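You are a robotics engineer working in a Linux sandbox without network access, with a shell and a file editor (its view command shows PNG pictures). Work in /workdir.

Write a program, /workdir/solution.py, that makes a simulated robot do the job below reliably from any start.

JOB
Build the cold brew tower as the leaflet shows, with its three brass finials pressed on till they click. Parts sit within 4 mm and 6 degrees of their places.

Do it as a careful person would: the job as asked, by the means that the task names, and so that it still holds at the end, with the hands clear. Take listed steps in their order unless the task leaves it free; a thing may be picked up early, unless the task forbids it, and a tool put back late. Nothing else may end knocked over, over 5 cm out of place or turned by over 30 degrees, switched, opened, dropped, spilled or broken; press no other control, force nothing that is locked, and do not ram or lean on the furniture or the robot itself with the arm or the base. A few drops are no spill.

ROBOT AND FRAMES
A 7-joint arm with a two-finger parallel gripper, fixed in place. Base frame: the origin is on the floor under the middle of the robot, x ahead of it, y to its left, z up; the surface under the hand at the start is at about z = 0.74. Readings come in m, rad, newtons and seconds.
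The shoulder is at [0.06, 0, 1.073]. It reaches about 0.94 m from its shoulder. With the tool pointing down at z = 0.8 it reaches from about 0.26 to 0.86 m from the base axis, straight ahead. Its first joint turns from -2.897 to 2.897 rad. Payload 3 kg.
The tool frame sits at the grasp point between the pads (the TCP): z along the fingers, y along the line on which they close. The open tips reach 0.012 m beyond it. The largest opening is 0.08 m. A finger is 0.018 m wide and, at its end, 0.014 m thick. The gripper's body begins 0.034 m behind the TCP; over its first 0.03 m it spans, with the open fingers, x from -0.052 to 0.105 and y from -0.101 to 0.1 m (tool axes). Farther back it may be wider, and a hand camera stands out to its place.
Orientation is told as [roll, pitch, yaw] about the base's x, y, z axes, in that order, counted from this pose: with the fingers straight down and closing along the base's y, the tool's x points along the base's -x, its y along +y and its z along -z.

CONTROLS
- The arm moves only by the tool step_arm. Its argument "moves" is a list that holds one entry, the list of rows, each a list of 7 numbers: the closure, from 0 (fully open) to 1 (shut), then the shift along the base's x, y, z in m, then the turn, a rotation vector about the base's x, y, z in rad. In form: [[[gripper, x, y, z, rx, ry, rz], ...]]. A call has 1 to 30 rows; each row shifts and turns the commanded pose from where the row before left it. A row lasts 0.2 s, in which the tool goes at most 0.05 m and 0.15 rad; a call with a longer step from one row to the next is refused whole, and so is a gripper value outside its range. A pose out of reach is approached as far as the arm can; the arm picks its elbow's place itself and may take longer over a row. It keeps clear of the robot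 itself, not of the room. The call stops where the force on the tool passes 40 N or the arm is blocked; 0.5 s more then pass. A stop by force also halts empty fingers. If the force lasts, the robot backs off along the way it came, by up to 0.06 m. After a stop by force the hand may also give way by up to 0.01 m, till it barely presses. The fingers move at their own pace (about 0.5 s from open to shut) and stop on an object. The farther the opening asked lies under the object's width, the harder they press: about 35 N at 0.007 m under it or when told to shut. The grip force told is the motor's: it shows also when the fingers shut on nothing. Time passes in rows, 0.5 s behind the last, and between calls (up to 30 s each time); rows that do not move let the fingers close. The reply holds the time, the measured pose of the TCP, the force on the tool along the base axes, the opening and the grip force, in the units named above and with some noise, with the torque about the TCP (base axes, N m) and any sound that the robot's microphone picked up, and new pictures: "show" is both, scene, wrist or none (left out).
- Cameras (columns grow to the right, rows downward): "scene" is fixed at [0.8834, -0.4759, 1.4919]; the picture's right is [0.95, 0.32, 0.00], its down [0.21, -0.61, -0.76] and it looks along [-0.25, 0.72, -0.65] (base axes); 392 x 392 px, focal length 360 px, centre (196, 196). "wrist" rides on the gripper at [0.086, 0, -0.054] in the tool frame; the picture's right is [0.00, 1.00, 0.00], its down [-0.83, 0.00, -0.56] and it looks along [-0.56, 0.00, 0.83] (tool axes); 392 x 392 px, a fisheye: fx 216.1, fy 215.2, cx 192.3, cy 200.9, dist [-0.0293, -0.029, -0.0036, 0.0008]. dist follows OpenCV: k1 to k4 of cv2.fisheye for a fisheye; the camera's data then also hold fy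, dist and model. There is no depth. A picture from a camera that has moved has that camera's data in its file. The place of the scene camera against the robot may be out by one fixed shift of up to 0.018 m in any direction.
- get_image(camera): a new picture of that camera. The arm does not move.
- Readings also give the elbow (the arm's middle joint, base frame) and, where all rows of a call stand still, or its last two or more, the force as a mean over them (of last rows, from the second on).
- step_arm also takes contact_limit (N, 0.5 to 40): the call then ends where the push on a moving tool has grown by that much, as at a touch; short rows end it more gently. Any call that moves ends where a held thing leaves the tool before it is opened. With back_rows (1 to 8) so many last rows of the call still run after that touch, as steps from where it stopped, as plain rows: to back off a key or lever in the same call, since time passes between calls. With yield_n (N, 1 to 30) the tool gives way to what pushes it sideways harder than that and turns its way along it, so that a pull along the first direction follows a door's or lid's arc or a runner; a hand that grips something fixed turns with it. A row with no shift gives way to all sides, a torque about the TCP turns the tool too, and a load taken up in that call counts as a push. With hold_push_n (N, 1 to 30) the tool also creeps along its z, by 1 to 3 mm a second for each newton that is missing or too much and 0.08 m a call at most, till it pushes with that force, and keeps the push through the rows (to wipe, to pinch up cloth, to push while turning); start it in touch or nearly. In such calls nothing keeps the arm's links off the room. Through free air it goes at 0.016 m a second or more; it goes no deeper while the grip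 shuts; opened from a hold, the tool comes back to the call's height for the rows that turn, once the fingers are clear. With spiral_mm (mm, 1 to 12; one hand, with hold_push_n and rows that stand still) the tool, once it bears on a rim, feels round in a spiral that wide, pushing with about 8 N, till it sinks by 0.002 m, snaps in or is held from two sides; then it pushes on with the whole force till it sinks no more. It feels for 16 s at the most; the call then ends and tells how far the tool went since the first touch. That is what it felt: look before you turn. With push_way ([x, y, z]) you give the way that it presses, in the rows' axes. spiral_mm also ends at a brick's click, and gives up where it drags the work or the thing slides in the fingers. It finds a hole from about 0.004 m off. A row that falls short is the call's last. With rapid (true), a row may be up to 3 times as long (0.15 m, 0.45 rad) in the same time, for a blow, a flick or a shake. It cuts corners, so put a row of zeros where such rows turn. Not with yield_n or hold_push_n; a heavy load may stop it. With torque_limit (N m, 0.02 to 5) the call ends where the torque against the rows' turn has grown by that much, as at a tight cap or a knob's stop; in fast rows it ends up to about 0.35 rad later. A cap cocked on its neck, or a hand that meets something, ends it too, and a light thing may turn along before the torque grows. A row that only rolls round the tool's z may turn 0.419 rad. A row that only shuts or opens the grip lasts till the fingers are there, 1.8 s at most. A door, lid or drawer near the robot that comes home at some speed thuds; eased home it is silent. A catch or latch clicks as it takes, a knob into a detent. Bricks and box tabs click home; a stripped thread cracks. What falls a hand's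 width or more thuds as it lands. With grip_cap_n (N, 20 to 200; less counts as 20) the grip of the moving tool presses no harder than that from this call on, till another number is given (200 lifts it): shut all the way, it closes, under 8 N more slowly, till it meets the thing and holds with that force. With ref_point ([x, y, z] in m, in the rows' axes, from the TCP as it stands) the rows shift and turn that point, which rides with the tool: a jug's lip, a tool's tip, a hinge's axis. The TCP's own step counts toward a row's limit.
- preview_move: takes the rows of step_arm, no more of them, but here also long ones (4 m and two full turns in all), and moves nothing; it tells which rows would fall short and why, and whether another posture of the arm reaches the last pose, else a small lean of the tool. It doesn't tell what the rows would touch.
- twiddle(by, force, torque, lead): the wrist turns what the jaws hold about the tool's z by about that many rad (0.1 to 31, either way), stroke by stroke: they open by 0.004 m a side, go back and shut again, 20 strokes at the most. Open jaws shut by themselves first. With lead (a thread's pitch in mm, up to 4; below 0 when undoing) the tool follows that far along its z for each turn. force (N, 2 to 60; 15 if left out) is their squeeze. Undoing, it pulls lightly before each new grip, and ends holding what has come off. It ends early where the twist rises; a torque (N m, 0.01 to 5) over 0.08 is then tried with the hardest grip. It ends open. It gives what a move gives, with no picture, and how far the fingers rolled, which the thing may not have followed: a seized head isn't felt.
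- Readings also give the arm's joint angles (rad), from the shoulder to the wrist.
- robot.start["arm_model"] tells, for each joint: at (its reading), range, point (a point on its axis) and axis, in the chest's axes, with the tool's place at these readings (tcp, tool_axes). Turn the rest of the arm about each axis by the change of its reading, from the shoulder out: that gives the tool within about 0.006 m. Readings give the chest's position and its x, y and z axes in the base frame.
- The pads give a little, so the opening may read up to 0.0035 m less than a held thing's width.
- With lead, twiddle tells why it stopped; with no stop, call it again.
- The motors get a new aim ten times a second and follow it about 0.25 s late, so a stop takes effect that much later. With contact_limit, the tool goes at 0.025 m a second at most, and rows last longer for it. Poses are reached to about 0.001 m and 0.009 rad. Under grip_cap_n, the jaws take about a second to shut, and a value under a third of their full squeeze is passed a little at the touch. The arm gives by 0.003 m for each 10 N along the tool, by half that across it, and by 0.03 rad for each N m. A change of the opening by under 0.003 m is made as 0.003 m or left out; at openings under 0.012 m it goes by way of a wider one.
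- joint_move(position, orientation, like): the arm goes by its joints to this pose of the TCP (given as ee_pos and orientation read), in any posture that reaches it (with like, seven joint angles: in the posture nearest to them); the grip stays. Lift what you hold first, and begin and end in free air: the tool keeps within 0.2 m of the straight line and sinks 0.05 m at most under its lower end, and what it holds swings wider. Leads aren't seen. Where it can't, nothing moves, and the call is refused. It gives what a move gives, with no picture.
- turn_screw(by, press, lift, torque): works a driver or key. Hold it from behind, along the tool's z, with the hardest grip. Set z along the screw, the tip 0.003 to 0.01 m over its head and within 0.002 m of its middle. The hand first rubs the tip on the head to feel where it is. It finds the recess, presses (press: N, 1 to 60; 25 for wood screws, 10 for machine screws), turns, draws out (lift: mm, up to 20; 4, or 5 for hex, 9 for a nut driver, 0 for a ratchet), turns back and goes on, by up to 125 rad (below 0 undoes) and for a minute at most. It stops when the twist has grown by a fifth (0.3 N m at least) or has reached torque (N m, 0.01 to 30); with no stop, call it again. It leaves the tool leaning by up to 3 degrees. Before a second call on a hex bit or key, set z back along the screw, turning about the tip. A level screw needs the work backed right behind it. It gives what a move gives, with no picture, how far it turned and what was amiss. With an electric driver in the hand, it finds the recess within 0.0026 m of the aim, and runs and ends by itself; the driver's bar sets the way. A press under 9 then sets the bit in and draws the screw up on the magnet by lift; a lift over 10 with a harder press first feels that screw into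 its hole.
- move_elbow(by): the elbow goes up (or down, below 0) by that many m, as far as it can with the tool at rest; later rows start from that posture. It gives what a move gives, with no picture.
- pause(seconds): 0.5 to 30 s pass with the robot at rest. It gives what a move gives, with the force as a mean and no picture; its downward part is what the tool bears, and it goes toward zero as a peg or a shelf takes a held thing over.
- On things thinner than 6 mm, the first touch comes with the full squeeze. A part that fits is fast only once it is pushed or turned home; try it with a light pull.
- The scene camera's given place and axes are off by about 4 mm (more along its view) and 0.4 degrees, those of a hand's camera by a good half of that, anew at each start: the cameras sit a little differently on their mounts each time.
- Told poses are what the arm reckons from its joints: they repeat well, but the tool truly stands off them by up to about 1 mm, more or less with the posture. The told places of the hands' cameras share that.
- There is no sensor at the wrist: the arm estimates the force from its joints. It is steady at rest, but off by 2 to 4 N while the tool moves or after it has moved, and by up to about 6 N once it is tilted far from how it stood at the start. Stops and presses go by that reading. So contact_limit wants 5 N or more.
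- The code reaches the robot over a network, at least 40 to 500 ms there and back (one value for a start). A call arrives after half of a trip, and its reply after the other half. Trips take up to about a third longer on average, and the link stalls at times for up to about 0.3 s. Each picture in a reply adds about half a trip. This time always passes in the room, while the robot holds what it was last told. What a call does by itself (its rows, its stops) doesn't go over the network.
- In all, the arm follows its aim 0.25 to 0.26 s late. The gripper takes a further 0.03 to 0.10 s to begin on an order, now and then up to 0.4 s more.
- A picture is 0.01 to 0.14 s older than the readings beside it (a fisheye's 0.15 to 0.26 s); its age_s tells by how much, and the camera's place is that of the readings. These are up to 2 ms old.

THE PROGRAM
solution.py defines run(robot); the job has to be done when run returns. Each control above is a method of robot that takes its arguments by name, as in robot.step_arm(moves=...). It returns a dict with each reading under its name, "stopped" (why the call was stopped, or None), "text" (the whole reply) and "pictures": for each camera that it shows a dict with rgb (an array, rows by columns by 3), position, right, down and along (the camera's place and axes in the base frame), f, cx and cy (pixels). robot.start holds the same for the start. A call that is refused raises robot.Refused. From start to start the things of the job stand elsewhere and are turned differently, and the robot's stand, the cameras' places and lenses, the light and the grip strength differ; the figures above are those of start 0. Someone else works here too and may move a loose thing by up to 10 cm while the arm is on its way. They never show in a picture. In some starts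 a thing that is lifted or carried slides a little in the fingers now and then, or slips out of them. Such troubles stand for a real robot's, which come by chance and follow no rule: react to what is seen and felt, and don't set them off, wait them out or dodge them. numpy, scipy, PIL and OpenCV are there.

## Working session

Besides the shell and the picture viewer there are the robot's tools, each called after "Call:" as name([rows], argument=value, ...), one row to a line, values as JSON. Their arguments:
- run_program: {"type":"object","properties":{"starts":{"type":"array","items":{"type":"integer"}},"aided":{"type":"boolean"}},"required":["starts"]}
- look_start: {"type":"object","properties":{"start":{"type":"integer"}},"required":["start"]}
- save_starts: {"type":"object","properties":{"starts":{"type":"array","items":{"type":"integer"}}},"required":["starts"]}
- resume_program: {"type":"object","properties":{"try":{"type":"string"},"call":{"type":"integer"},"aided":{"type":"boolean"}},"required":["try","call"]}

Start 0 reads:
clock: 0.0
ee_pos: [0.1472, 0.481, 1.0753]
orientation: [0.0, 0.0, 0.0]
ft_force: [0.0, 0.0, 0.0]
wrist_torque: [0.0, 0.0, 0.0]
opening: 0.0799
finger_force: 0.1
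joint angles: [1.384, -0.176, 0.007, 2.26, 0.002, 1.059, 1.389]
elbow: [0.0641, 0.025, 1.3992]
chest position: [-0.0001, 0.0002, 1.073]
chest axes: [[1.0, 0.0, 0.0], [0.0, 1.0, 0.0], [0.0, 0.0, 1.0]]
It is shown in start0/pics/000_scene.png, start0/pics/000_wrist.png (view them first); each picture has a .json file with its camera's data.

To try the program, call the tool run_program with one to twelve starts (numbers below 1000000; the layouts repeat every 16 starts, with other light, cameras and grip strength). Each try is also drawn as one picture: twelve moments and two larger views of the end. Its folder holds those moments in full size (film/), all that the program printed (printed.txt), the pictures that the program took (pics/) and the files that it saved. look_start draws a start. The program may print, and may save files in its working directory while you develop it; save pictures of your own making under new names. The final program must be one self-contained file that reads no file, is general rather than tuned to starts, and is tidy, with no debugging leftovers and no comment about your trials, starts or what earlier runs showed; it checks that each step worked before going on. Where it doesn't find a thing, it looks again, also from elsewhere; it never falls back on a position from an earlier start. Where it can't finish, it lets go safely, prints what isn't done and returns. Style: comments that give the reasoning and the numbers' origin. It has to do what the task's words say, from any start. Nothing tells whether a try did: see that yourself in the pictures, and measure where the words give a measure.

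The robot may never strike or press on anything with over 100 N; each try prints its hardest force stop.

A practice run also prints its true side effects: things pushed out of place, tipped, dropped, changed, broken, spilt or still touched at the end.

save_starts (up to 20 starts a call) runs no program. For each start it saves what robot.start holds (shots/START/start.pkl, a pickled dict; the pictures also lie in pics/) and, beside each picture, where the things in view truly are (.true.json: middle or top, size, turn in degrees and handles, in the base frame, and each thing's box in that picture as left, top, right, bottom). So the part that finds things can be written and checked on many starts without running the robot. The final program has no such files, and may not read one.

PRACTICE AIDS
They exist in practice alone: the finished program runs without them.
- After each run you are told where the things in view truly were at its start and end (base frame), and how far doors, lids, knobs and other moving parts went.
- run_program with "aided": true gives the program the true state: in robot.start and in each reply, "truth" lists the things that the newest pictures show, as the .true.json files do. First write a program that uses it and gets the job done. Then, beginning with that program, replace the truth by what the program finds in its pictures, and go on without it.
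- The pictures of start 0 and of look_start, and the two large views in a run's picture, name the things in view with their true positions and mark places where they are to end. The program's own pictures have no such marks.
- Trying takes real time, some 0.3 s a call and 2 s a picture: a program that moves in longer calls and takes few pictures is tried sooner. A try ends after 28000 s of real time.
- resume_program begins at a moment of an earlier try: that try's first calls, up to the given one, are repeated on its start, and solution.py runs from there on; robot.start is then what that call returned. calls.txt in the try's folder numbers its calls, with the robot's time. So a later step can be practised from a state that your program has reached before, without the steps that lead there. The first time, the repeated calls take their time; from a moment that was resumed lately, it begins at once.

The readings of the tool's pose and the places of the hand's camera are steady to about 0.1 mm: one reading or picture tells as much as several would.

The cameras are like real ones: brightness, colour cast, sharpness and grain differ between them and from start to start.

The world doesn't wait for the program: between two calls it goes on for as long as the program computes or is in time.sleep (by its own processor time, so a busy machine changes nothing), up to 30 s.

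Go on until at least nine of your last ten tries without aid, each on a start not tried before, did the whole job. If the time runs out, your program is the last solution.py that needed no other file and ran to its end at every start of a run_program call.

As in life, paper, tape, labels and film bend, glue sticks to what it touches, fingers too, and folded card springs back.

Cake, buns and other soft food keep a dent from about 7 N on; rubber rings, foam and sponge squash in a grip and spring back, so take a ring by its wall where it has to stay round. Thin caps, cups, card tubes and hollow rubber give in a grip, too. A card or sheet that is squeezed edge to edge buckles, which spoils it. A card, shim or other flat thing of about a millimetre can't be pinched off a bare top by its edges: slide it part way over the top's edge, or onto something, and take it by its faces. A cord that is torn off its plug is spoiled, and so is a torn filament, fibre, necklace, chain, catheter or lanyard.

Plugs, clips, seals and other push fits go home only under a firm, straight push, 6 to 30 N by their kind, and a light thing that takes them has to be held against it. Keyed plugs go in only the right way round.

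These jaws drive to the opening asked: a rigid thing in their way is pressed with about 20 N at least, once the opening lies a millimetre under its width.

```bash
cd /workdir; ls -laR . | head -50; cat start0/pics/*.json; nproc; free -g; python3 -c "import cv2, numpy, scipy; print(cv2.__version__, numpy.__version__, scipy.__version__)"
```

```text
.:
total 16
drwxr-xr-x  4 agent agent 4096 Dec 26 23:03 .
drwxr-xr-x 22 root  root  4096 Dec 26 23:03 ..
drwxr-xr-x  2 agent agent 4096 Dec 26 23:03 pics
drwxr-xr-x  3 agent agent 4096 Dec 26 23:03 start0

./pics:
total 8
drwxr-xr-x 2 agent agent 4096 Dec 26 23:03 .
drwxr-xr-x 4 agent agent 4096 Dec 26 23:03 ..

./start0:
total 12
drwxr-xr-x 3 agent agent 4096 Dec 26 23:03 .
drwxr-xr-x 4 agent agent 4096 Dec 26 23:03 ..
drwxr-xr-x 2 agent agent 4096 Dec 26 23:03 pics

./start0/pics:
total 456
drwxr-xr-x 2 agent agent   4096 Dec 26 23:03 .
drwxr-xr-x 3 agent agent   4096 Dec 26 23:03 ..
-rw-r--r-- 1 agent agent    197 Jan  1  1970 000_scene.json
-rw-r--r-- 1 agent agent 220007 Jan  1  1970 000_scene.png
-rw-r--r-- 1 agent agent    272 Jan  1  1970 000_wrist.json
-rw-r--r-- 1 agent agent 227019 Jan  1  1970 000_wrist.png
{"position": [0.8834, -0.4759, 1.4919], "right": [0.9459, 0.3245, 0.0], "down": [0.2109, -0.6145, -0.7602], "along": [-0.2467, 0.719, -0.6497], "f": 360.0, "cx": 196.0, "cy": 196.0, "age_s": 0.018}{"position": [0.0609, 0.4811, 1.1291], "right": [-0.0007, 1.0, 0.0003], "down": [0.8266, 0.0003, 0.5628], "along": [0.5628, 0.0005, -0.8266], "f": 216.1, "cx": 192.3, "cy": 200.9, "fy": 215.2, "dist": [-0.0293, -0.029, -0.0036, 0.0008], "model": "fisheye", "age_s": 0.226}2
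               total        used        free      shared  buff/cache   available
Mem:               3           0           3           0           0           3
Swap:              0           0           0
4.12.0 2.3.5 1.16.1
```

View /workdir/start0/pics/000_scene.png

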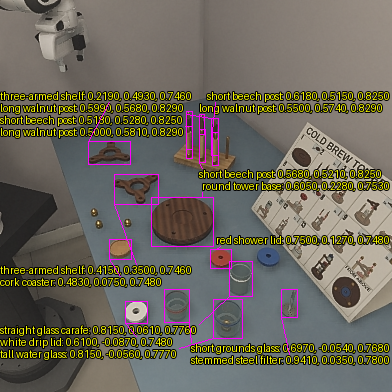

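View /workdir/start0/pics/000_wrist.png

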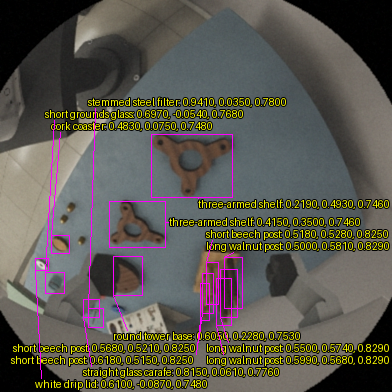

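Call:
save_starts(starts=[0,1,2,3,4,5,6,7,8,9,10,11,12,13,14,15])

```text
shots/0: start.pkl, pics/000_scene.true.json, pics/000_wrist.true.json
shots/1: start.pkl, pics/000_scene.true.json, pics/000_wrist.true.json
shots/2: start.pkl, pics/000_scene.true.json, pics/000_wrist.true.json
shots/3: start.pkl, pics/000_scene.true.json, pics/000_wrist.true.json
shots/4: start.pkl, pics/000_scene.true.json, pics/000_wrist.true.json
shots/5: start.pkl, pics/000_scene.true.json, pics/000_wrist.true.json
shots/6: start.pkl, pics/000_scene.true.json, pics/000_wrist.true.json
shots/7: start.pkl, pics/000_scene.true.json, pics/000_wrist.true.json
shots/8: start.pkl, pics/000_scene.true.json, pics/000_wrist.true.json
shots/9: start.pkl, pics/000_scene.true.json, pics/000_wrist.true.json
shots/10: start.pkl, pics/000_scene.true.json, pics/000_wrist.true.json
shots/11: start.pkl, pics/000_scene.true.json, pics/000_wrist.true.json
shots/12: start.pkl, pics/000_scene.true.json, pics/000_wrist.true.json
shots/13: start.pkl, pics/000_scene.true.json, pics/000_wrist.true.json
shots/14: start.pkl, pics/000_scene.true.json, pics/000_wrist.true.json
shots/15: start.pkl, pics/000_scene.true.json, pics/000_wrist.true.json
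```

```bash
cd /workdir; ls -R shots/0; cat shots/0/pics/000_scene.true.json; echo; python3 -c "
import pickle
d=pickle.load(open('shots/0/start.pkl','rb'))
for k,v in d.items():
    if k=='pictures':
        for c,p in v.items(): print(c,{a:(b if a!='rgb' else b.shape) for a,b in p.items()})
    else: print(k,v)
"
```

```text
shots/0:
pics
start.pkl

shots/0/pics:
000_scene.json
000_scene.png
000_scene.true.json
000_wrist.json
000_wrist.png
000_wrist.true.json
{"time_s": 0.0, "things": [{"name": "round tower base", "centre": [0.605, 0.228, 0.753], "size": [0.18, 0.18, 0.026], "yaw": -60.0, "tilt": 0, "foot_top_z": [0.74, 0.766], "box": [151, 197, 213, 246]}, {"name": "long walnut post", "centre": [0.5, 0.581, 0.829], "size": [0.019, 0.019, 0.162], "yaw": -7.0, "tilt": 0, "foot_top_z": [0.748, 0.91], "box": [186, 111, 192, 149]}, {"name": "short beech post", "centre": [0.518, 0.528, 0.825], "size": [0.019, 0.019, 0.122], "yaw": -7.0, "tilt": 0, "foot_top_z": [0.764, 0.886], "box": [186, 126, 192, 158]}, {"name": "long walnut post", "centre": [0.55, 0.574, 0.829], "size": [0.019, 0.019, 0.162], "yaw": -7.0, "tilt": 0, "foot_top_z": [0.748, 0.91], "box": [199, 114, 204, 134]}, {"name": "short beech post", "centre": [0.568, 0.521, 0.825], "size": [0.019, 0.019, 0.122], "yaw": -7.0, "tilt": 0, "foot_top_z": [0.764, 0.886], "box": [199, 129, 205, 162]}, {"name": "long walnut post", "centre": [0.599, 0.568, 0.829], "size": [0.019, 0.019, 0.162], "yaw": -7.0, "tilt": 0, "foot_top_z": [0.748, 0.91], "box": [211, 118, 218, 155]}, {"name": "short beech post", "centre": [0.618, 0.515, 0.825], "size": [0.019, 0.019, 0.122], "yaw": -7.0, "tilt": 0, "foot_top_z": [0.764, 0.886], "box": [212, 132, 218, 165]}, {"name": "three-armed shelf", "centre": [0.415, 0.35, 0.746], "size": [0.148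, 0.132, 0.012], "yaw": -26.0, "tilt": 0, "foot_top_z": [0.74, 0.752], "box": [114, 174, 158, 204]}, {"name": "three-armed shelf", "centre": [0.219, 0.493, 0.746], "size": [0.148, 0.132, 0.012], "yaw": 25.0, "tilt": 0, "foot_top_z": [0.74, 0.752], "box": [88, 141, 130, 164]}, {"name": "cork coaster", "centre": [0.483, 0.075, 0.748], "size": [0.058, 0.058, 0.016], "yaw": 148.0, "tilt": 0, "foot_top_z": [0.74, 0.756], "box": [109, 239, 131, 259]}, {"name": "straight glass carafe", "centre": [0.815, 0.061, 0.776], "size": [0.05, 0.05, 0.072], "yaw": 33.0, "tilt": 0, "foot_top_z": [0.74, 0.812], "box": [229, 261, 252, 296]}, {"name": "white drip lid", "centre": [0.61, -0.087, 0.748], "size": [0.05, 0.05, 0.016], "yaw": 27.0, "tilt": 0, "foot_top_z": [0.74, 0.756], "box": [125, 301, 147, 323]}, {"name": "short grounds glass", "centre": [0.697, -0.054, 0.768], "size": [0.054, 0.054, 0.056], "yaw": -25.0, "tilt": 0, "foot_top_z": [0.74, 0.796], "box": [164, 289, 189, 322]}, {"name": "stemmed steel filter", "centre": [0.941, 0.035, 0.78], "size": [0.037, 0.037, 0.08], "yaw": -149.0, "tilt": 0, "foot_top_z": [0.74, 0.82], "box": [281, 289, 297, 317]}, {"name": "red shower lid", "centre": [0.75, 0.127, 0.748], "size": [0.054, 0.054, 0.016], "yaw": 10.0, "tilt": 0, "foot_top_z": [0.74, 0.756], "box": [210, 249, 231, 268]}, {"name": "tall water glass", "centre": [0.815, -0.056, 0.777], "size": [0.058, 0.058, 0.075], "yaw": 59.0, "tilt": 0, "foot_top_z": [0.74, 0.815], "box": [213, 299, 242, 338]}]}
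stopped None
text clock: 0.0
ee_pos: [0.1472, 0.481, 1.0753]
orientation: [0.0, 0.0, 0.0]
ft_force: [0.0, 0.0, 0.0]
wrist_torque: [0.0, 0.0, 0.0]
opening: 0.0799
finger_force: 0.1
joint angles: [1.384, -0.176, 0.007, 2.26, 0.002, 1.059, 1.389]
elbow: [0.0641, 0.025, 1.3992]
chest position: [-0.0001, 0.0002, 1.073]
chest axes: [[1.0, 0.0, 0.0], [0.0, 1.0, 0.0], [0.0, 0.0, 1.0]]
clock 0.0
ee_pos [0.1472, 0.481, 1.0753]
orientation [0.0, 0.0, 0.0]
ft_force [0.0, 0.0, 0.0]
wrist_torque [0.0, 0.0, 0.0]
opening 0.0799
finger_force 0.1
joint angles [1.384, -0.176, 0.007, 2.26, 0.002, 1.059, 1.389]
elbow [0.0641, 0.025, 1.3992]
chest position [-0.0001, 0.0002, 1.073]
chest axes [[1.0, 0.0, 0.0], [0.0, 1.0, 0.0], [0.0, 0.0, 1.0]]
scene {'position': array([ 0.8834, -0.4759,  1.4919]), 'right': array([0.9459, 0.3245, 0.    ]), 'down': array([ 0.2109, -0.6145, -0.7602]), 'along': array([-0.2467,  0.719 , -0.6497]), 'f': 360.0, 'cx': 196.0, 'cy': 196.0, 'age_s': 0.018, 'rgb': (392, 392, 3)}
wrist {'position': array([0.0609, 0.4811, 1.1291]), 'right': array([-7.e-04,  1.e+00,  3.e-04]), 'down': array([8.266e-01, 3.000e-04, 5.628e-01]), 'along': array([ 5.628e-01,  5.000e-04, -8.266e-01]), 'f': 216.1, 'cx': 192.3, 'cy': 200.9, 'fy': 215.2, 'dist': array([-0.0293, -0.029 , -0.0036,  0.0008]), 'model': 'fisheye', 'age_s': 0.226, 'rgb': (392, 392, 3)}
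arm_model {'at': [1.38422, -0.1768, 0.00698, 2.2595, 0.00122, 1.05889, 1.38963], 'range': [[-2.86234, 2.86234], [-1.72788, 1.72788], [-2.86234, 2.86234], [0.10472, 3.03687], [-2.86234, 2.86234], [-0.57596, 3.12414], [-3.64774, 2.07694]], 'point': [[0.06, 0.0, 0.0], [0.06, 0.0, 0.0], [0.0497, -0.0546, 0.3111], [0.0642, 0.0253, 0.3256], [0.1314, 0.3944, 0.2094], [0.1314, 0.3944, 0.2094], [0.1472, 0.481, 0.1024]], 'axis': [[0.0, 0.0, 1.0], [-0.9826, 0.1856, 0.0], [-0.0326, -0.1728, 0.9844], [-0.9839, 0.1787, -0.0012], [0.1564, 0.8576, -0.4899], [-0.9838, 0.1793, -0.0002], [0.0002, -0.0002, -1.0]], 'slides': [False, False, False, False, False, False, False], 'tcp': [0.1472, 0.481, 0.0024], 'tool_axes': [[-1.0, -0.0009, -0.0002], [-0.0009, 1.0, -0.0002], [0.0002, -0.0002, -1.0]]}
```

```bash
cd /workdir; mkdir -p v; python3 -c "
import cv2
for s in [0]:
    im=cv2.imread(f'shots/{s}/pics/000_scene.png'); cv2.imwrite('v/a.png',cv2.resize(im,None,fx=3,fy=3,interpolation=cv2.INTER_CUBIC))
    im=cv2.imread(f'shots/{s}/pics/000_wrist.png'); cv2.imwrite('v/b.png',cv2.resize(im,None,fx=3,fy=3,interpolation=cv2.INTER_CUBIC))
import numpy as np
ims=[cv2.imread(f'shots/{s}/pics/000_scene.png') for s in range(16)]
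cv2.imwrite('v/c.png',np.vstack([np.hstack(ims[i*4:i*4+4]) for i in range(4)]))
"
```

```text
(no output)
```

View /workdir/v/a.png

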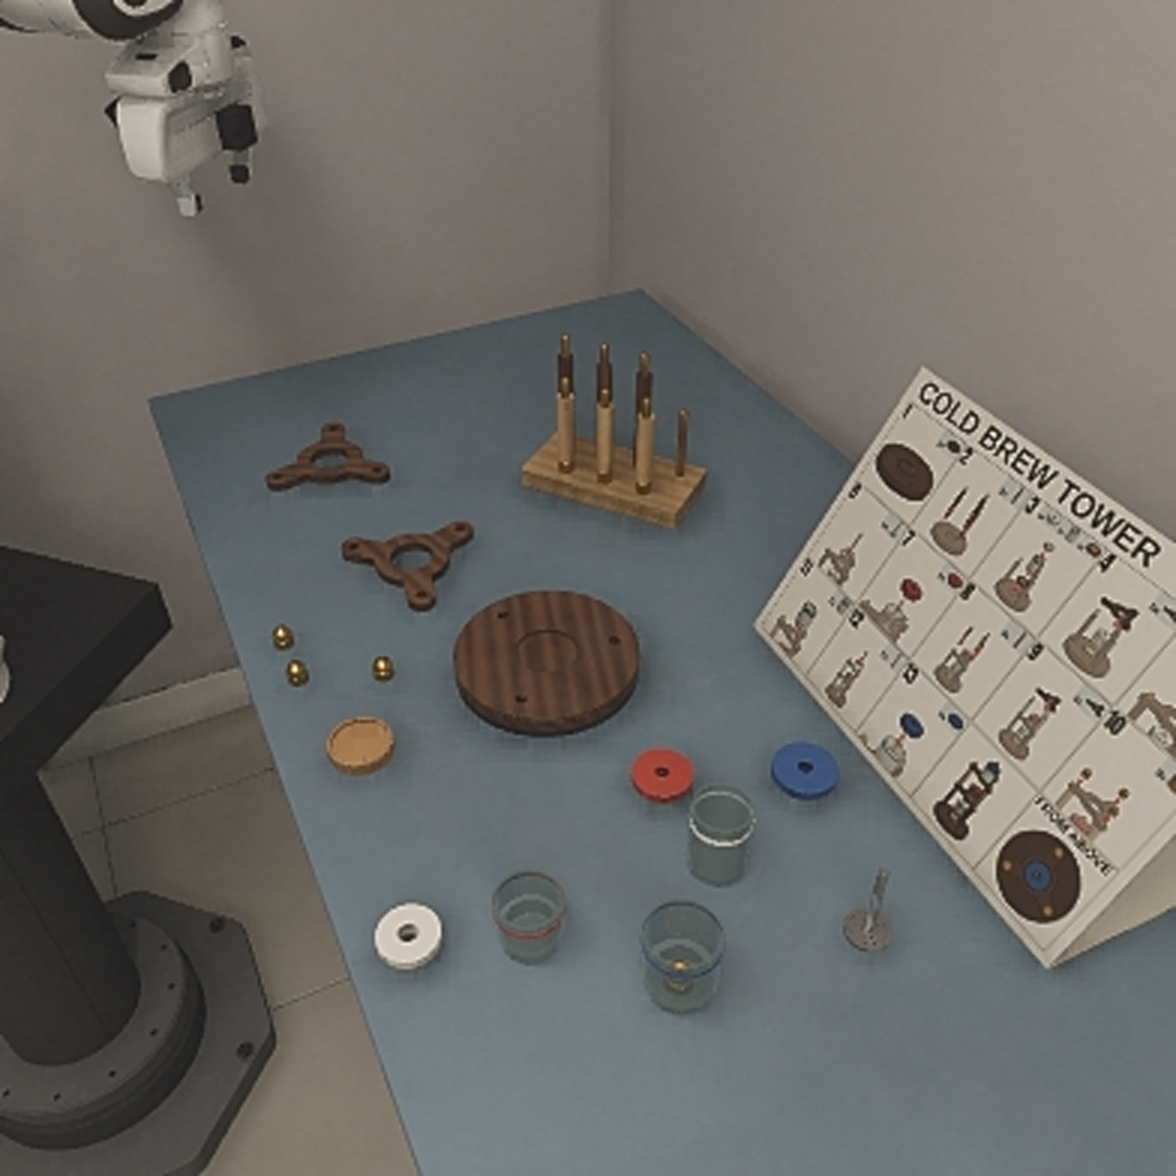

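View /workdir/v/c.png

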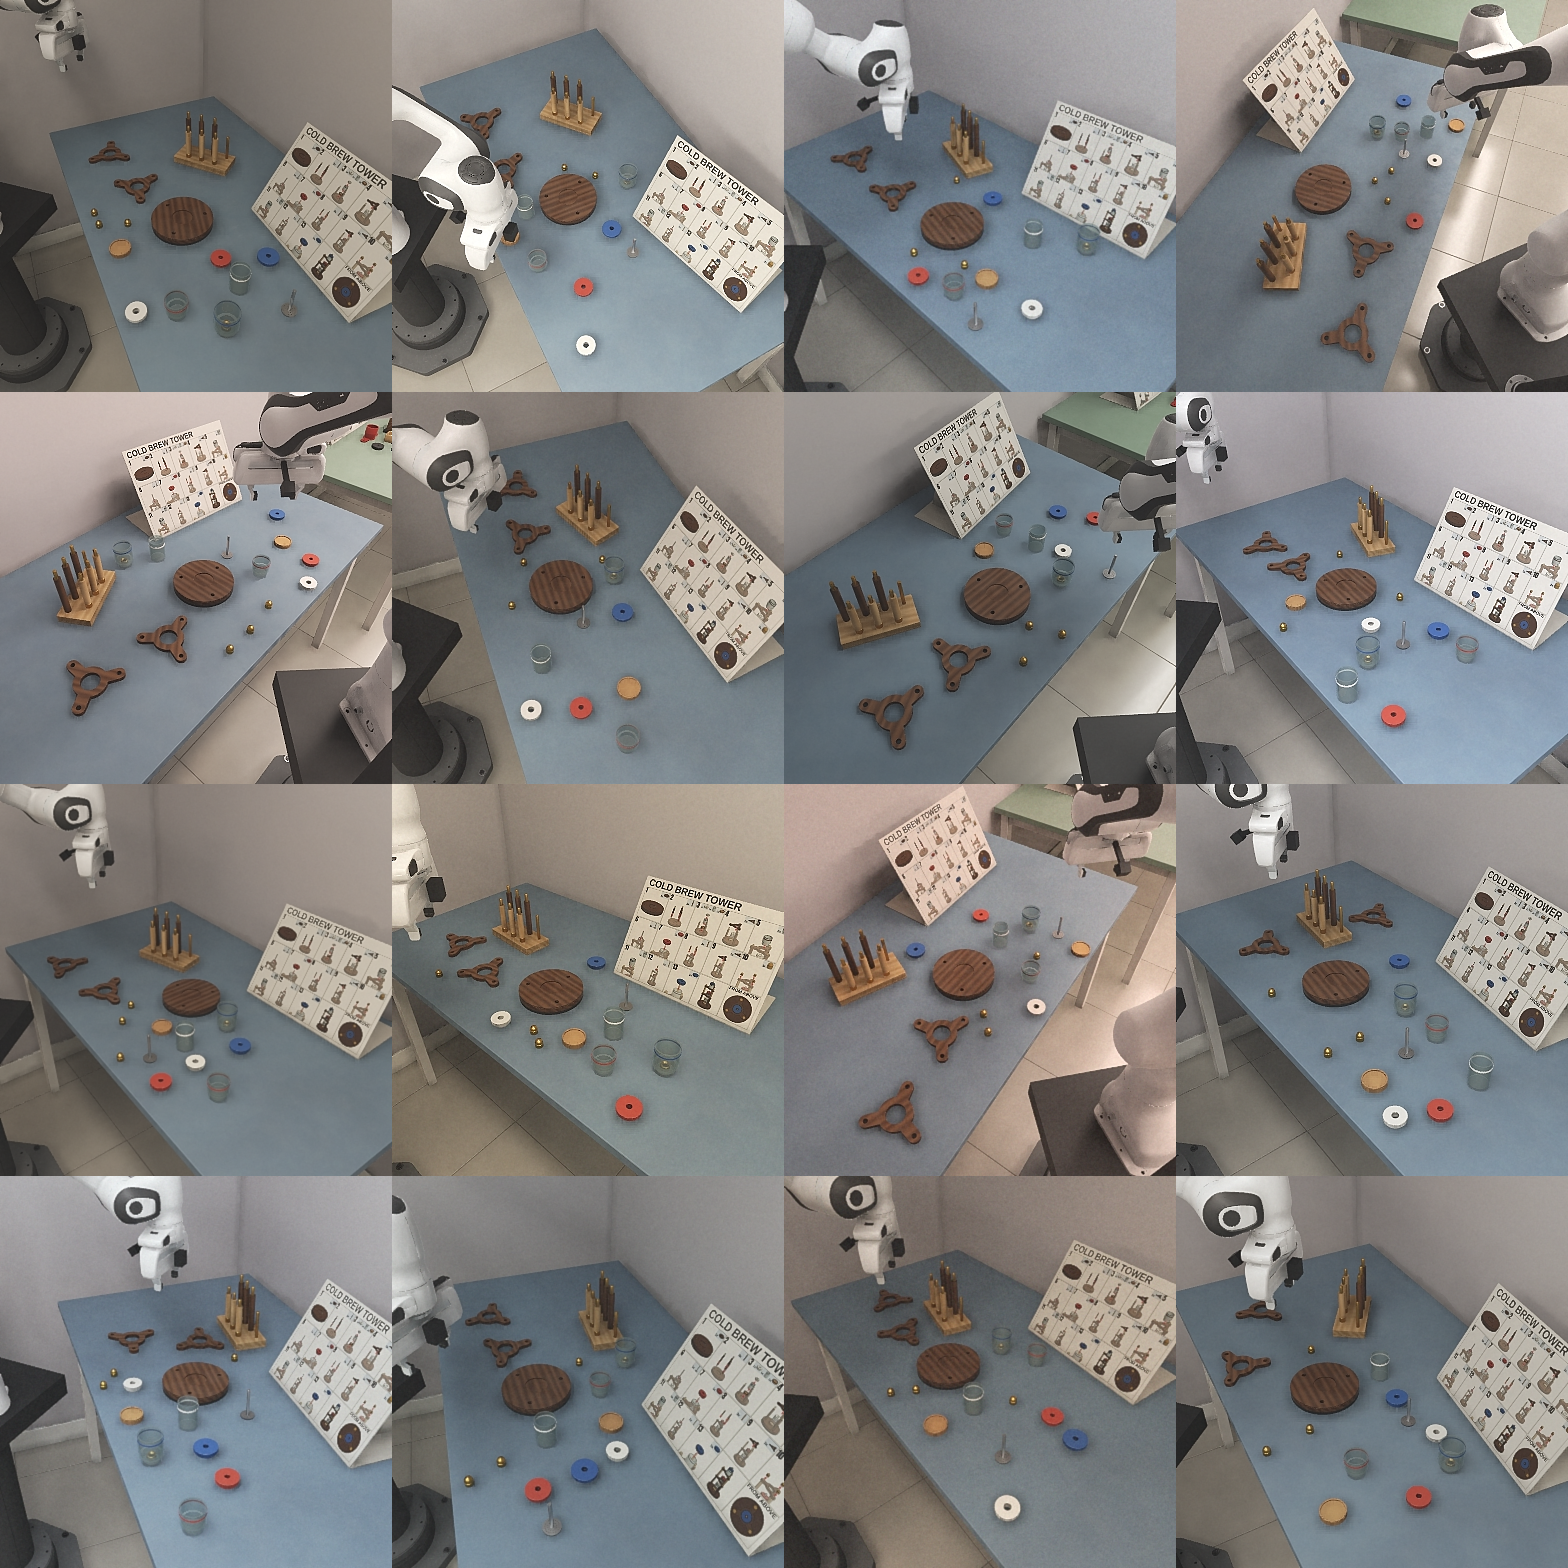

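```bash
cd /workdir; python3 -c "
import json,pickle,numpy as np
for s in range(16):
    d=pickle.load(open(f'shots/{s}/start.pkl','rb'))
    print('==',s,d['ee_pos'],d['orientation'],d['joint angles'],d['scene']['position'],d['scene']['f'],d['wrist']['f'],d['wrist']['cx'],d['wrist']['cy'], d['chest position'])
    seen=set()
    for c in ['scene','wrist']:
        t=json.load(open(f'shots/{s}/pics/000_{c}.true.json'))
        for th in t['things']:
            k=(th['name'],tuple(th['centre']))
            if k in seen: continue
            seen.add(k)
            if s<4 : print('  ',th['name'],th['centre'],th['size'],th['yaw'],round(float(np.hypot(th['centre'][0]-0.06,th['centre'][1])),3), {k:v for k,v in th.items() if k not in ('name','centre','size','yaw','box','tilt','foot_top_z')})
"
```

```text
Traceback (most recent call last):
  File "<string>", line 5, in <module>
    print('==',s,d['ee_pos'],d['orientation'],d['joint angles'],d['scene']['position'],d['scene']['f'],d['wrist']['f'],d['wrist']['cx'],d['wrist']['cy'], d['chest position'])
                                                                ~^^^^^^^^^
KeyError: 'scene'
```

Call:
look_start(start=4)

```text
clock: 0.0
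ee_pos: [0.4409, 0.2153, 1.0636]
orientation: [0.002, -0.002, -0.002]
ft_force: [0.0, 0.0, 0.0]
wrist_torque: [0.0, 0.0, 0.0]
opening: 0.08
finger_force: 0.1
joint angles: [0.504, -0.323, 0.009, 2.438, 0.003, 1.025, 0.513]
elbow: [0.04, -0.01, 1.3989]
chest position: [0.0001, 0.0, 1.073]
chest axes: [[1.0, 0.0002, 0.0], [-0.0002, 1.0, 0.0], [0.0, 0.0, 1.0]]
pictures: runs/002_start4/pics/000_scene.png, runs/002_start4/pics/000_wrist.png
```

```bash
cd /workdir; python3 -c "
import json,pickle,numpy as np
for s in range(16):
    d=pickle.load(open(f'shots/{s}/start.pkl','rb'))
    p=d['pictures']
    print('==',s,d['ee_pos'],d['joint angles'][0],p['scene']['position'],p['scene']['f'],p['wrist']['f'],p['wrist']['cx'],p['wrist']['cy'], d['chest position'],d['arm_model']['point'][0])
    seen=set()
    for c in ['scene','wrist']:
        t=json.load(open(f'shots/{s}/pics/000_{c}.true.json'))
        for th in t['things']:
            k=(th['name'],tuple(th['centre']))
            if k in seen: continue
            seen.add(k)
            if s in (1,3,4) : print('  ',th['name'],th['centre'],th['size'],th['yaw'],round(float(np.hypot(th['centre'][0]-0.06,th['centre'][1])),3), {k:v for k,v in th.items() if k not in ('name','centre','size','yaw','box','tilt','foot_top_z')})
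"
```

```text
== 0 [0.1472, 0.481, 1.0753] 1.384 [ 0.8834 -0.4759  1.4919] 360.0 216.1 192.3 200.9 [-0.0001, 0.0002, 1.073] [0.06, 0.0, 0.0]
== 1 [0.4843, -0.0291, 0.992] -0.045 [ 0.8745 -0.5228  2.0352] 487.4 216.1 192.3 200.9 [0.0001, -0.0001, 1.073] [0.06, 0.0, 0.0]
   round tower base [0.545, 0.288, 0.753] [0.18, 0.18, 0.026] -135.0 0.564 {}
   long walnut post [0.368, 0.665, 0.829] [0.019, 0.019, 0.162] -7.0 0.733 {}
   short beech post [0.387, 0.612, 0.825] [0.019, 0.019, 0.122] -7.0 0.694 {}
   long walnut post [0.418, 0.659, 0.829] [0.019, 0.019, 0.162] -7.0 0.75 {}
   short beech post [0.436, 0.606, 0.825] [0.019, 0.019, 0.122] -7.0 0.713 {}
   long walnut post [0.467, 0.652, 0.829] [0.019, 0.019, 0.162] -7.0 0.769 {}
   short beech post [0.486, 0.6, 0.825] [0.019, 0.019, 0.122] -7.0 0.736 {}
   three-armed shelf [0.308, 0.355, 0.746] [0.148, 0.132, 0.012] -22.0 0.433 {}
   three-armed shelf [0.127, 0.516, 0.746] [0.148, 0.132, 0.012] 93.0 0.52 {}
   cork coaster [0.42, 0.11, 0.748] [0.058, 0.058, 0.016] -54.0 0.376 {}
   straight glass carafe [0.437, 0.204, 0.776] [0.05, 0.05, 0.072] -40.0 0.429 {}
   white drip lid [0.739, -0.136, 0.748] [0.05, 0.05, 0.016] -124.0 0.692 {}
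   short grounds glass [0.536, 0.046, 0.768] [0.054, 0.054, 0.056] 60.0 0.478 {}
   stemmed steel filter [0.787, 0.171, 0.78] [0.037, 0.037, 0.08] 58.0 0.747 {}
   red shower lid [0.682, 0.018, 0.748] [0.054, 0.054, 0.016] -52.0 0.622 {}
   tall water glass [0.706, 0.409, 0.777] [0.058, 0.058, 0.075] -105.0 0.765 {}
== 2 [0.3813, 0.4098, 1.0066] 0.894 [ 0.6012 -0.7812  1.7254] 507.6 216.1 192.3 200.9 [0.0001, -0.0, 1.073] [0.06, 0.0, 0.0]
== 3 [0.5169, 0.0133, 1.0026] 0.028 [-0.0468  0.5231  1.6984] 345.8 216.1 192.3 200.9 [0.0001, -0.0001, 1.073] [0.06, 0.0, 0.0]
   round tower base [0.574, 0.424, 0.753] [0.18, 0.18, 0.026] 51.0 0.666 {}
   long walnut post [0.34, 0.65, 0.829] [0.019, 0.019, 0.162] -23.0 0.708 {}
   short beech post [0.343, 0.595, 0.825] [0.019, 0.019, 0.122] -23.0 0.659 {}
   long walnut post [0.386, 0.631, 0.829] [0.019, 0.019, 0.162] -23.0 0.71 {}
   short beech post [0.389, 0.575, 0.825] [0.019, 0.019, 0.122] -23.0 0.662 {}
   long walnut post [0.432, 0.611, 0.829] [0.019, 0.019, 0.162] -23.0 0.715 {}
   short beech post [0.435, 0.555, 0.825] [0.019, 0.019, 0.122] -23.0 0.67 {}
   three-armed shelf [0.31, 0.388, 0.746] [0.148, 0.132, 0.012] 49.0 0.462 {}
   three-armed shelf [0.127, 0.513, 0.746] [0.148, 0.132, 0.012] -13.0 0.517 {}
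   cork coaster [0.651, -0.117, 0.748] [0.058, 0.058, 0.016] -78.0 0.602 {}
   straight glass carafe [0.665, 0.001, 0.776] [0.05, 0.05, 0.072] -168.0 0.605 {}
   white drip lid [0.537, 0.036, 0.748] [0.05, 0.05, 0.016] -150.0 0.478 {}
   short grounds glass [0.686, 0.092, 0.768] [0.054, 0.054, 0.056] -45.0 0.633 {}
   stemmed steel filter [0.61, 0.116, 0.78] [0.037, 0.037, 0.08] 12.0 0.562 {}
   red shower lid [0.355, 0.202, 0.748] [0.054, 0.054, 0.016] -132.0 0.358 {}
   tall water glass [0.729, 0.168, 0.777] [0.058, 0.058, 0.075] 69.0 0.69 {}
== 4 [0.4409, 0.2153, 1.0636] 0.504 [-0.3358  0.4483  1.5312] 369.6 216.1 192.3 200.9 [0.0001, 0.0, 1.073] [0.06, 0.0, 0.0]
   round tower base [0.47, 0.373, 0.753] [0.18, 0.18, 0.026] -131.0 0.554 {}
   long walnut post [0.366, 0.75, 0.829] [0.019, 0.019, 0.162] -13.0 0.81 {}
   short beech post [0.379, 0.696, 0.825] [0.019, 0.019, 0.122] -13.0 0.766 {}
   long walnut post [0.414, 0.739, 0.829] [0.019, 0.019, 0.162] -13.0 0.819 {}
   short beech post [0.427, 0.684, 0.825] [0.019, 0.019, 0.122] -13.0 0.776 {}
   long walnut post [0.463, 0.727, 0.829] [0.019, 0.019, 0.162] -13.0 0.831 {}
   short beech post [0.476, 0.673, 0.825] [0.019, 0.019, 0.122] -13.0 0.791 {}
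   three-armed shelf [0.272, 0.495, 0.746] [0.148, 0.132, 0.012] -2.0 0.538 {}
   three-armed shelf [0.133, 0.664, 0.746] [0.148, 0.132, 0.012] 77.0 0.668 {}
   cork coaster [0.661, 0.091, 0.748] [0.058, 0.058, 0.016] 8.0 0.608 {}
   straight glass carafe [0.608, 0.514, 0.776] [0.05, 0.05, 0.072] -131.0 0.751 {}
   white drip lid [0.455, 0.059, 0.748] [0.05, 0.05, 0.016] 11.0 0.399 {}
   short grounds glass [0.517, 0.195, 0.768] [0.054, 0.054, 0.056] 8.0 0.497 {}
   stemmed steel filter [0.607, 0.287, 0.78] [0.037, 0.037, 0.08] 140.0 0.618 {}
   red shower lid [0.562, 0.023, 0.748] [0.054, 0.054, 0.016] 174.0 0.503 {}
   tall water glass [0.58, 0.618, 0.777] [0.058, 0.058, 0.075] 153.0 0.808 {}
== 5 [0.1862, 0.3902, 1.002] 1.258 [ 0.8345 -0.3772  1.9246] 518.2 216.1 192.3 200.9 [0.0001, -0.0002, 1.0731] [0.06, 0.0, 0.0]
== 6 [0.4781, 0.0568, 0.9842] 0.117 [-0.1706  0.4493  1.629 ] 409.9 216.1 192.3 200.9 [0.0002, 0.0002, 1.0732] [0.06, 0.0, 0.0]
== 7 [0.0648, 0.5508, 0.9945] 1.569 [ 0.7347 -0.8051  1.6033] 482.5 216.1 192.3 200.9 [-0.0003, -0.0001, 1.073] [0.06, 0.0, 0.0]
== 8 [0.3533, 0.4082, 1.0816] 0.93 [ 0.8374 -0.9202  1.5784] 474.2 216.1 192.3 200.9 [0.0002, 0.0, 1.073] [0.06, 0.0, 0.0]
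== 9 [0.42, 0.1187, 1.066] 0.305 [ 0.6912 -0.5773  1.4082] 383.5 216.1 192.3 200.9 [-0.0002, -0.0002, 1.0732] [0.06, 0.0, 0.0]
== 10 [0.5394, -0.036, 1.0541] -0.033 [-0.2319  0.4209  1.6537] 394.2 216.1 192.3 200.9 [0.0, 0.0001, 1.0731] [0.06, 0.0, 0.0]
== 11 [0.4367, 0.3196, 1.066] 0.703 [ 0.8248 -0.8635  1.612 ] 538.5 216.1 192.3 200.9 [-0.0001, -0.0, 1.0732] [0.06, 0.0, 0.0]
== 12 [0.4122, 0.3786, 1.0097] 0.817 [ 1.0358 -0.8062  1.5595] 538.5 216.1 192.3 200.9 [0.0001, -0.0001, 1.0728] [0.06, 0.0, 0.0]
== 13 [0.4288, 0.0477, 0.9944] 0.126 [ 0.9943 -0.3834  1.4704] 407.1 216.1 192.3 200.9 [-0.0, 0.0001, 1.073] [0.06, 0.0, 0.0]
== 14 [0.3178, 0.4532, 0.9937] 1.045 [ 0.6791 -0.4287  1.4345] 369.1 216.1 192.3 200.9 [-0.0002, 0.0, 1.0732] [0.06, 0.0, 0.0]
== 15 [0.378, 0.3049, 1.0715] 0.744 [ 0.8564 -0.6151  1.7031] 538.5 216.1 192.3 200.9 [0.0001, -0.0002, 1.0732] [0.06, 0.0, 0.0]
```

View /workdir/runs/002_start4/pics/000_scene.png

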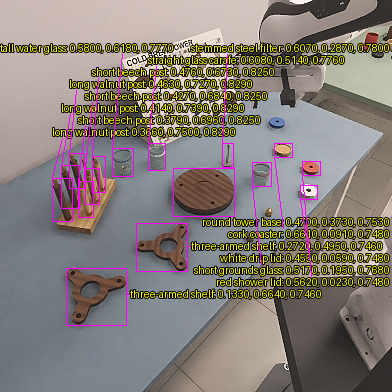

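View /workdir/v/b.png

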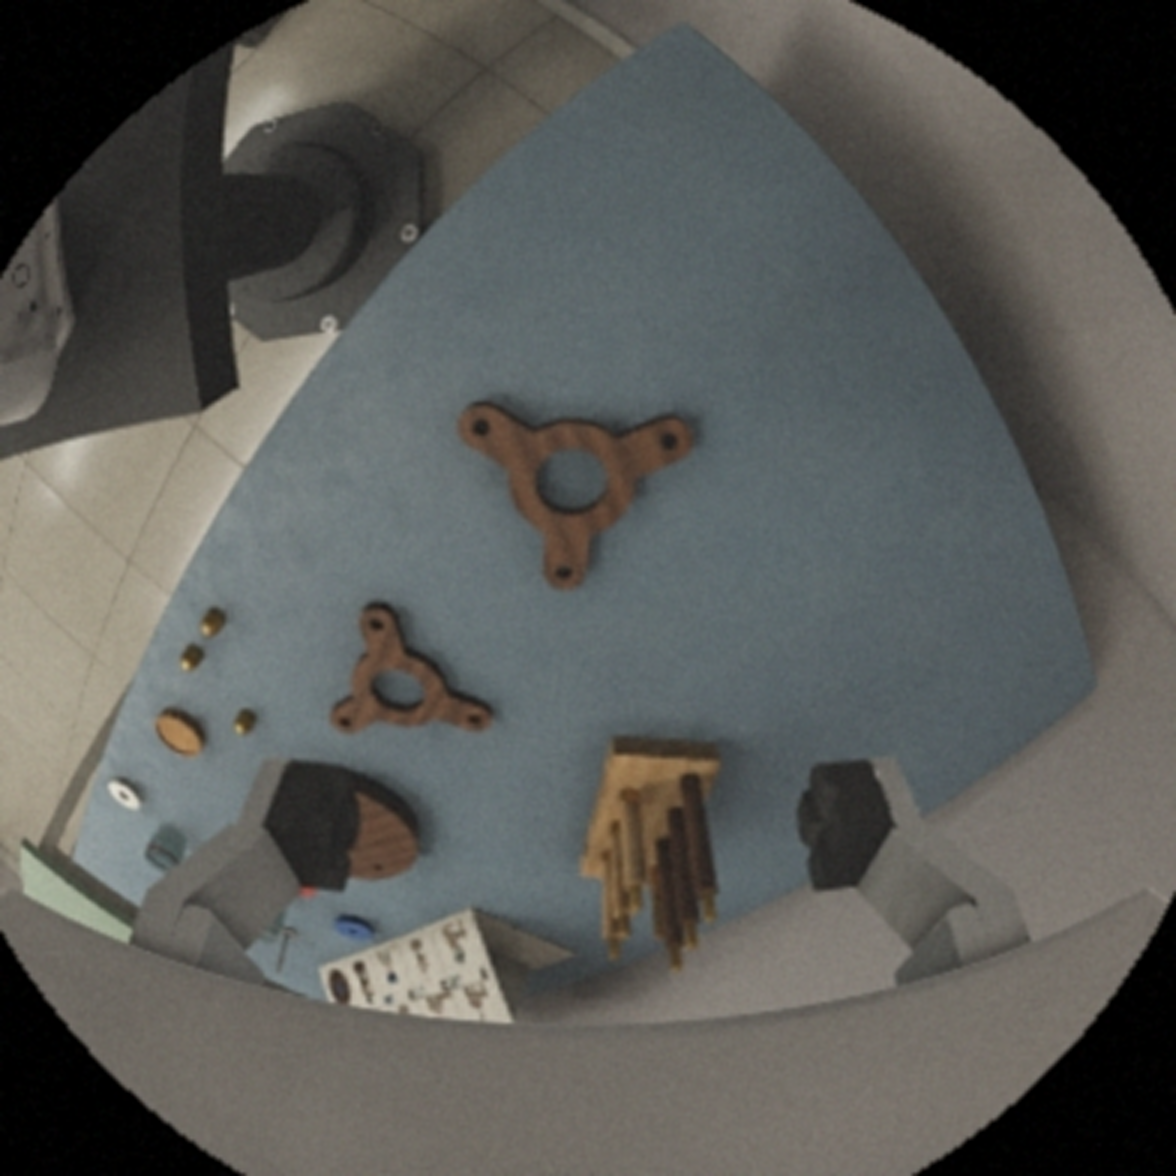

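```bash
cd /workdir; mkdir -p dev; cat > dev/base.py <<'EOF'
import numpy as np, cv2, pickle, json
from scipy.spatial.transform import Rotation as Rot
R0=np.diag([-1.,1.,-1.])
def rpy2R(o): return Rot.from_euler('xyz',o).as_matrix()@R0
def R2rpy(R): return Rot.from_matrix(R@R0.T).as_euler('xyz')
def camR(c):
    M=np.array([c['right'],c['down'],c['along']],float)
    u,s,vt=np.linalg.svd(M); return u@vt
def project(c,P):
    q=(np.asarray(P,float)-np.asarray(c['position']))@camR(c).T
    if c.get('model')=='fisheye':
        r=np.hypot(q[...,0],q[...,1])+1e-12; t=np.arctan2(r,q[...,2]); k=c['dist']
        d=t*(1+k[0]*t**2+k[1]*t**4+k[2]*t**6+k[3]*t**8)
        return np.stack([c['cx']+c['f']*d*q[...,0]/r,c['cy']+c['fy']*d*q[...,1]/r],-1)
    return np.stack([c['cx']+c['f']*q[...,0]/q[...,2],c['cy']+c['f']*q[...,1]/q[...,2]],-1)
def rays(c,uv):
    uv=np.asarray(uv,float)
    x=(uv[...,0]-c['cx'])/c['f']; y=(uv[...,1]-c['cy'])/c.get('fy',c['f'])
    if c.get('model')=='fisheye':
        d=np.hypot(x,y)+1e-12; t=d.copy(); k=c['dist']
        for _ in range(12): t=np.minimum(d/(1+k[0]*t**2+k[1]*t**4+k[2]*t**6+k[3]*t**8),1.5)
        q=np.stack([np.sin(t)*x/d,np.sin(t)*y/d,np.cos(t)],-1)
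    else:
        q=np.stack([x,y,np.ones_like(x)],-1); q/=np.linalg.norm(q,axis=-1,keepdims=True)
    return q@camR(c)
def onz(c,uv,z):
    d=rays(c,uv); p=np.asarray(c['position']); return p+d*((z-p[2])/d[...,2])[...,None]
def loadpic(path):
    c=json.load(open(path.replace('.png','.json'))); c['rgb']=cv2.imread(path)[...,::-1].copy(); return c
class Arm:
    def __init__(s,robot):
        s.r=robot; s.last=robot.start; s.p=np.array(robot.start['ee_pos'],float); s.R=rpy2R(robot.start['orientation']); s.g=1-robot.start['opening']/0.08
        s.g=float(np.clip(s.g,0,1))
    def rows(s,p,R,g,v=0.045,w=0.13,p0=None,R0_=None):
        p0=s.p if p0 is None else p0; Ra=s.R if R0_ is None else R0_
        d=np.asarray(p)-p0; rv=Rot.from_matrix(R@Ra.T).as_rotvec()
        n=int(max(1,np.ceil(np.linalg.norm(d)/v),np.ceil(np.linalg.norm(rv)/w)))
        return [[g,*(d/n),*(rv/n)] for _ in range(n)]
    def go(s,p=None,R=None,g=None,v=0.045,w=0.13,show=None,hold=0,**kw):
        p=s.p if p is None else np.array(p,float); R=s.R if R is None else R; g=s.g if g is None else g
        rows=s.rows(p,R,g,v,w)+[[g,0,0,0,0,0,0]]*hold
        while rows:
            ch,rows=rows[:30],rows[30:]
            k=dict(kw)
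            if show and not rows: k['show']=show
            s.last=s.r.step_arm(moves=[[list(map(float,x)) for x in ch]],**k)
            if s.last['stopped']: break
        s.g=g
        pm=np.array(s.last['ee_pos']); Rm=rpy2R(s.last['orientation'])
        if s.last['stopped'] or np.linalg.norm(pm-p)>0.01:
            print('STOP',s.last['stopped'],pm,p); s.p=pm; s.R=Rm
        else: s.p=p; s.R=R
        return s.last
CAM_T=np.array([0.086,0,-0.054]); CAM_A=np.array([-0.5628,0,0.8266])
def yawR(y,pitch=0.): return Rot.from_euler('z',y).as_matrix()@Rot.from_euler('y',pitch).as_matrix()@R0
EOF
python3 -c "
import sys; sys.path.insert(0,'dev')
from base import *
c=loadpic('shots/0/pics/000_scene.png')
print(onz(c,np.array([[755,628],[1050,967]])/3,0.74))
c=loadpic('shots/4/pics/000_scene.png')
cv2.imwrite('v/a.png',cv2.resize(c['rgb'][...,::-1],None,fx=3,fy=3,interpolation=cv2.INTER_CUBIC))
"
```

```text
[[0.78065682 0.35210604 0.74      ]
 [1.07368084 0.05099875 0.74      ]]
```

View /workdir/v/a.png

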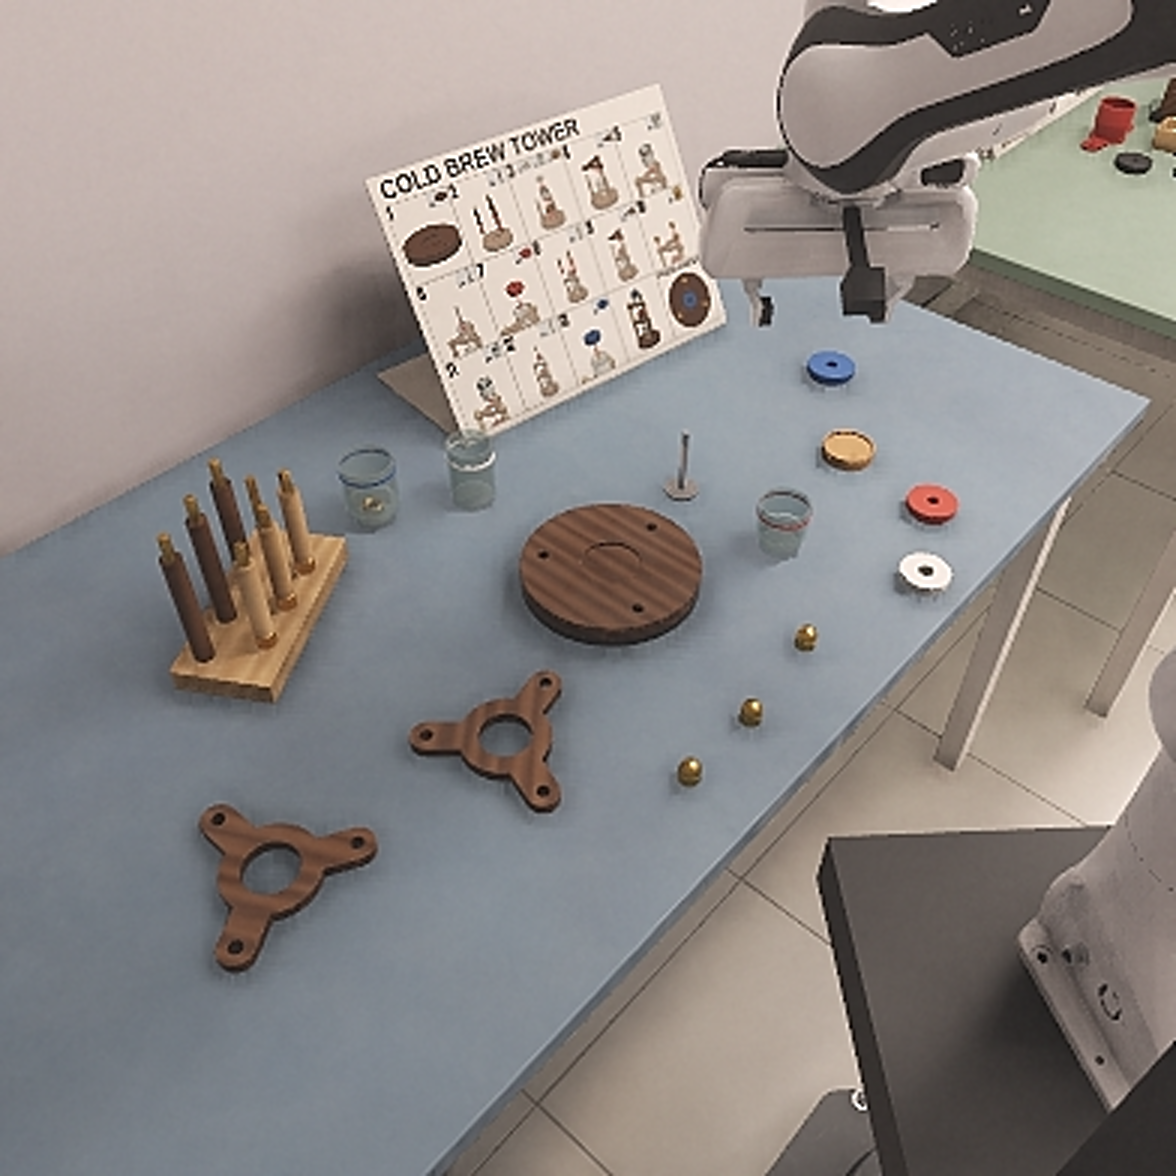

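```bash
cd /workdir; python3 -c "
import sys; sys.path.insert(0,'dev')
from base import *
from scipy.optimize import least_squares
for s,pts in [(4,[[463,442],[726,321],[366,181],[659,85]]),(0,[[755,628],[1050,967],[922,367]])]:
    c=loadpic(f'shots/{s}/pics/000_scene.png')
    pts=np.array(pts)/3
    B=onz(c,pts[:2],0.742); u=B[1]-B[0]; L=np.linalg.norm(u); u/=L; n=np.array([-u[1],u[0],0])
    def f(x): 
        v=n*x[0]+np.array([0,0,x[1]]); return (project(c,B+v)[:len(pts)-2]-pts[2:]).ravel()
    r=least_squares(f,[0.1,0.2]); print(B,L,n,r.x,r.fun,np.degrees(np.arctan2(r.x[1],r.x[0])),np.hypot(*r.x))
"
```

```text
[[0.71746329 0.54118849 0.742     ]
 [0.96820129 0.19578267 0.742     ]] 0.42681932262641636 [0.80925537 0.58745702 0.        ] [0.15134945 0.26308669] [-0.44076775 -0.3199634   0.39409032  0.43709526] 60.08888937678783 0.30351484454529226
[[0.78093011 0.3499036  0.742     ]
 [1.07317471 0.04959724 0.742     ]] 0.41903557964101196 [0.71666078 0.69742192 0.        ] [0.14664787 0.26469031] [ 5.68434189e-14 -1.42108547e-14] 61.011983704657375 0.3025996689886923
```

```bash
cd /workdir; cat > dev/e1.py <<'EOF'
def run(robot):
    a=Arm(robot)
    B=np.array([0.7175,0.5412,0.742]); u=np.array([0.5875,-0.8093,0]); n=np.array([0.8093,0.5875,0]); up=n*0.5+np.array([0,0,0.866])
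    N=-n*0.866+np.array([0,0,0.5])
    yaw=np.arctan2(n[1],n[0])
    a.go(a.p+[0,0,0.03],yawR(yaw))
    for v,pitch,d in [(0.215,-0.45,0.135),(0.135,-0.40,0.135),(0.055,-0.05,0.16)]:
        xs=[0.05,0.13,0.21,0.29,0.37]
        if v==0.135: xs=xs[::-1]
        for x in xs:
            R=yawR(yaw,pitch); T=B+u*x+up*v
            cam=T-d*(R@CAM_A); p=cam-R@CAM_T
            if x==0.05 and v!=0.135 : a.go(p+N*0.04,R)
            r=a.go(p,R,hold=2,show='wrist'); print(p,r['ee_pos'],r['ft_force'])
        a.go(a.p+N*0.05)
    a.go(a.p+[-0.1,-0.05,0.1])
EOF
cat dev/base.py dev/e1.py > solution.py
```

```text
(no output)
```

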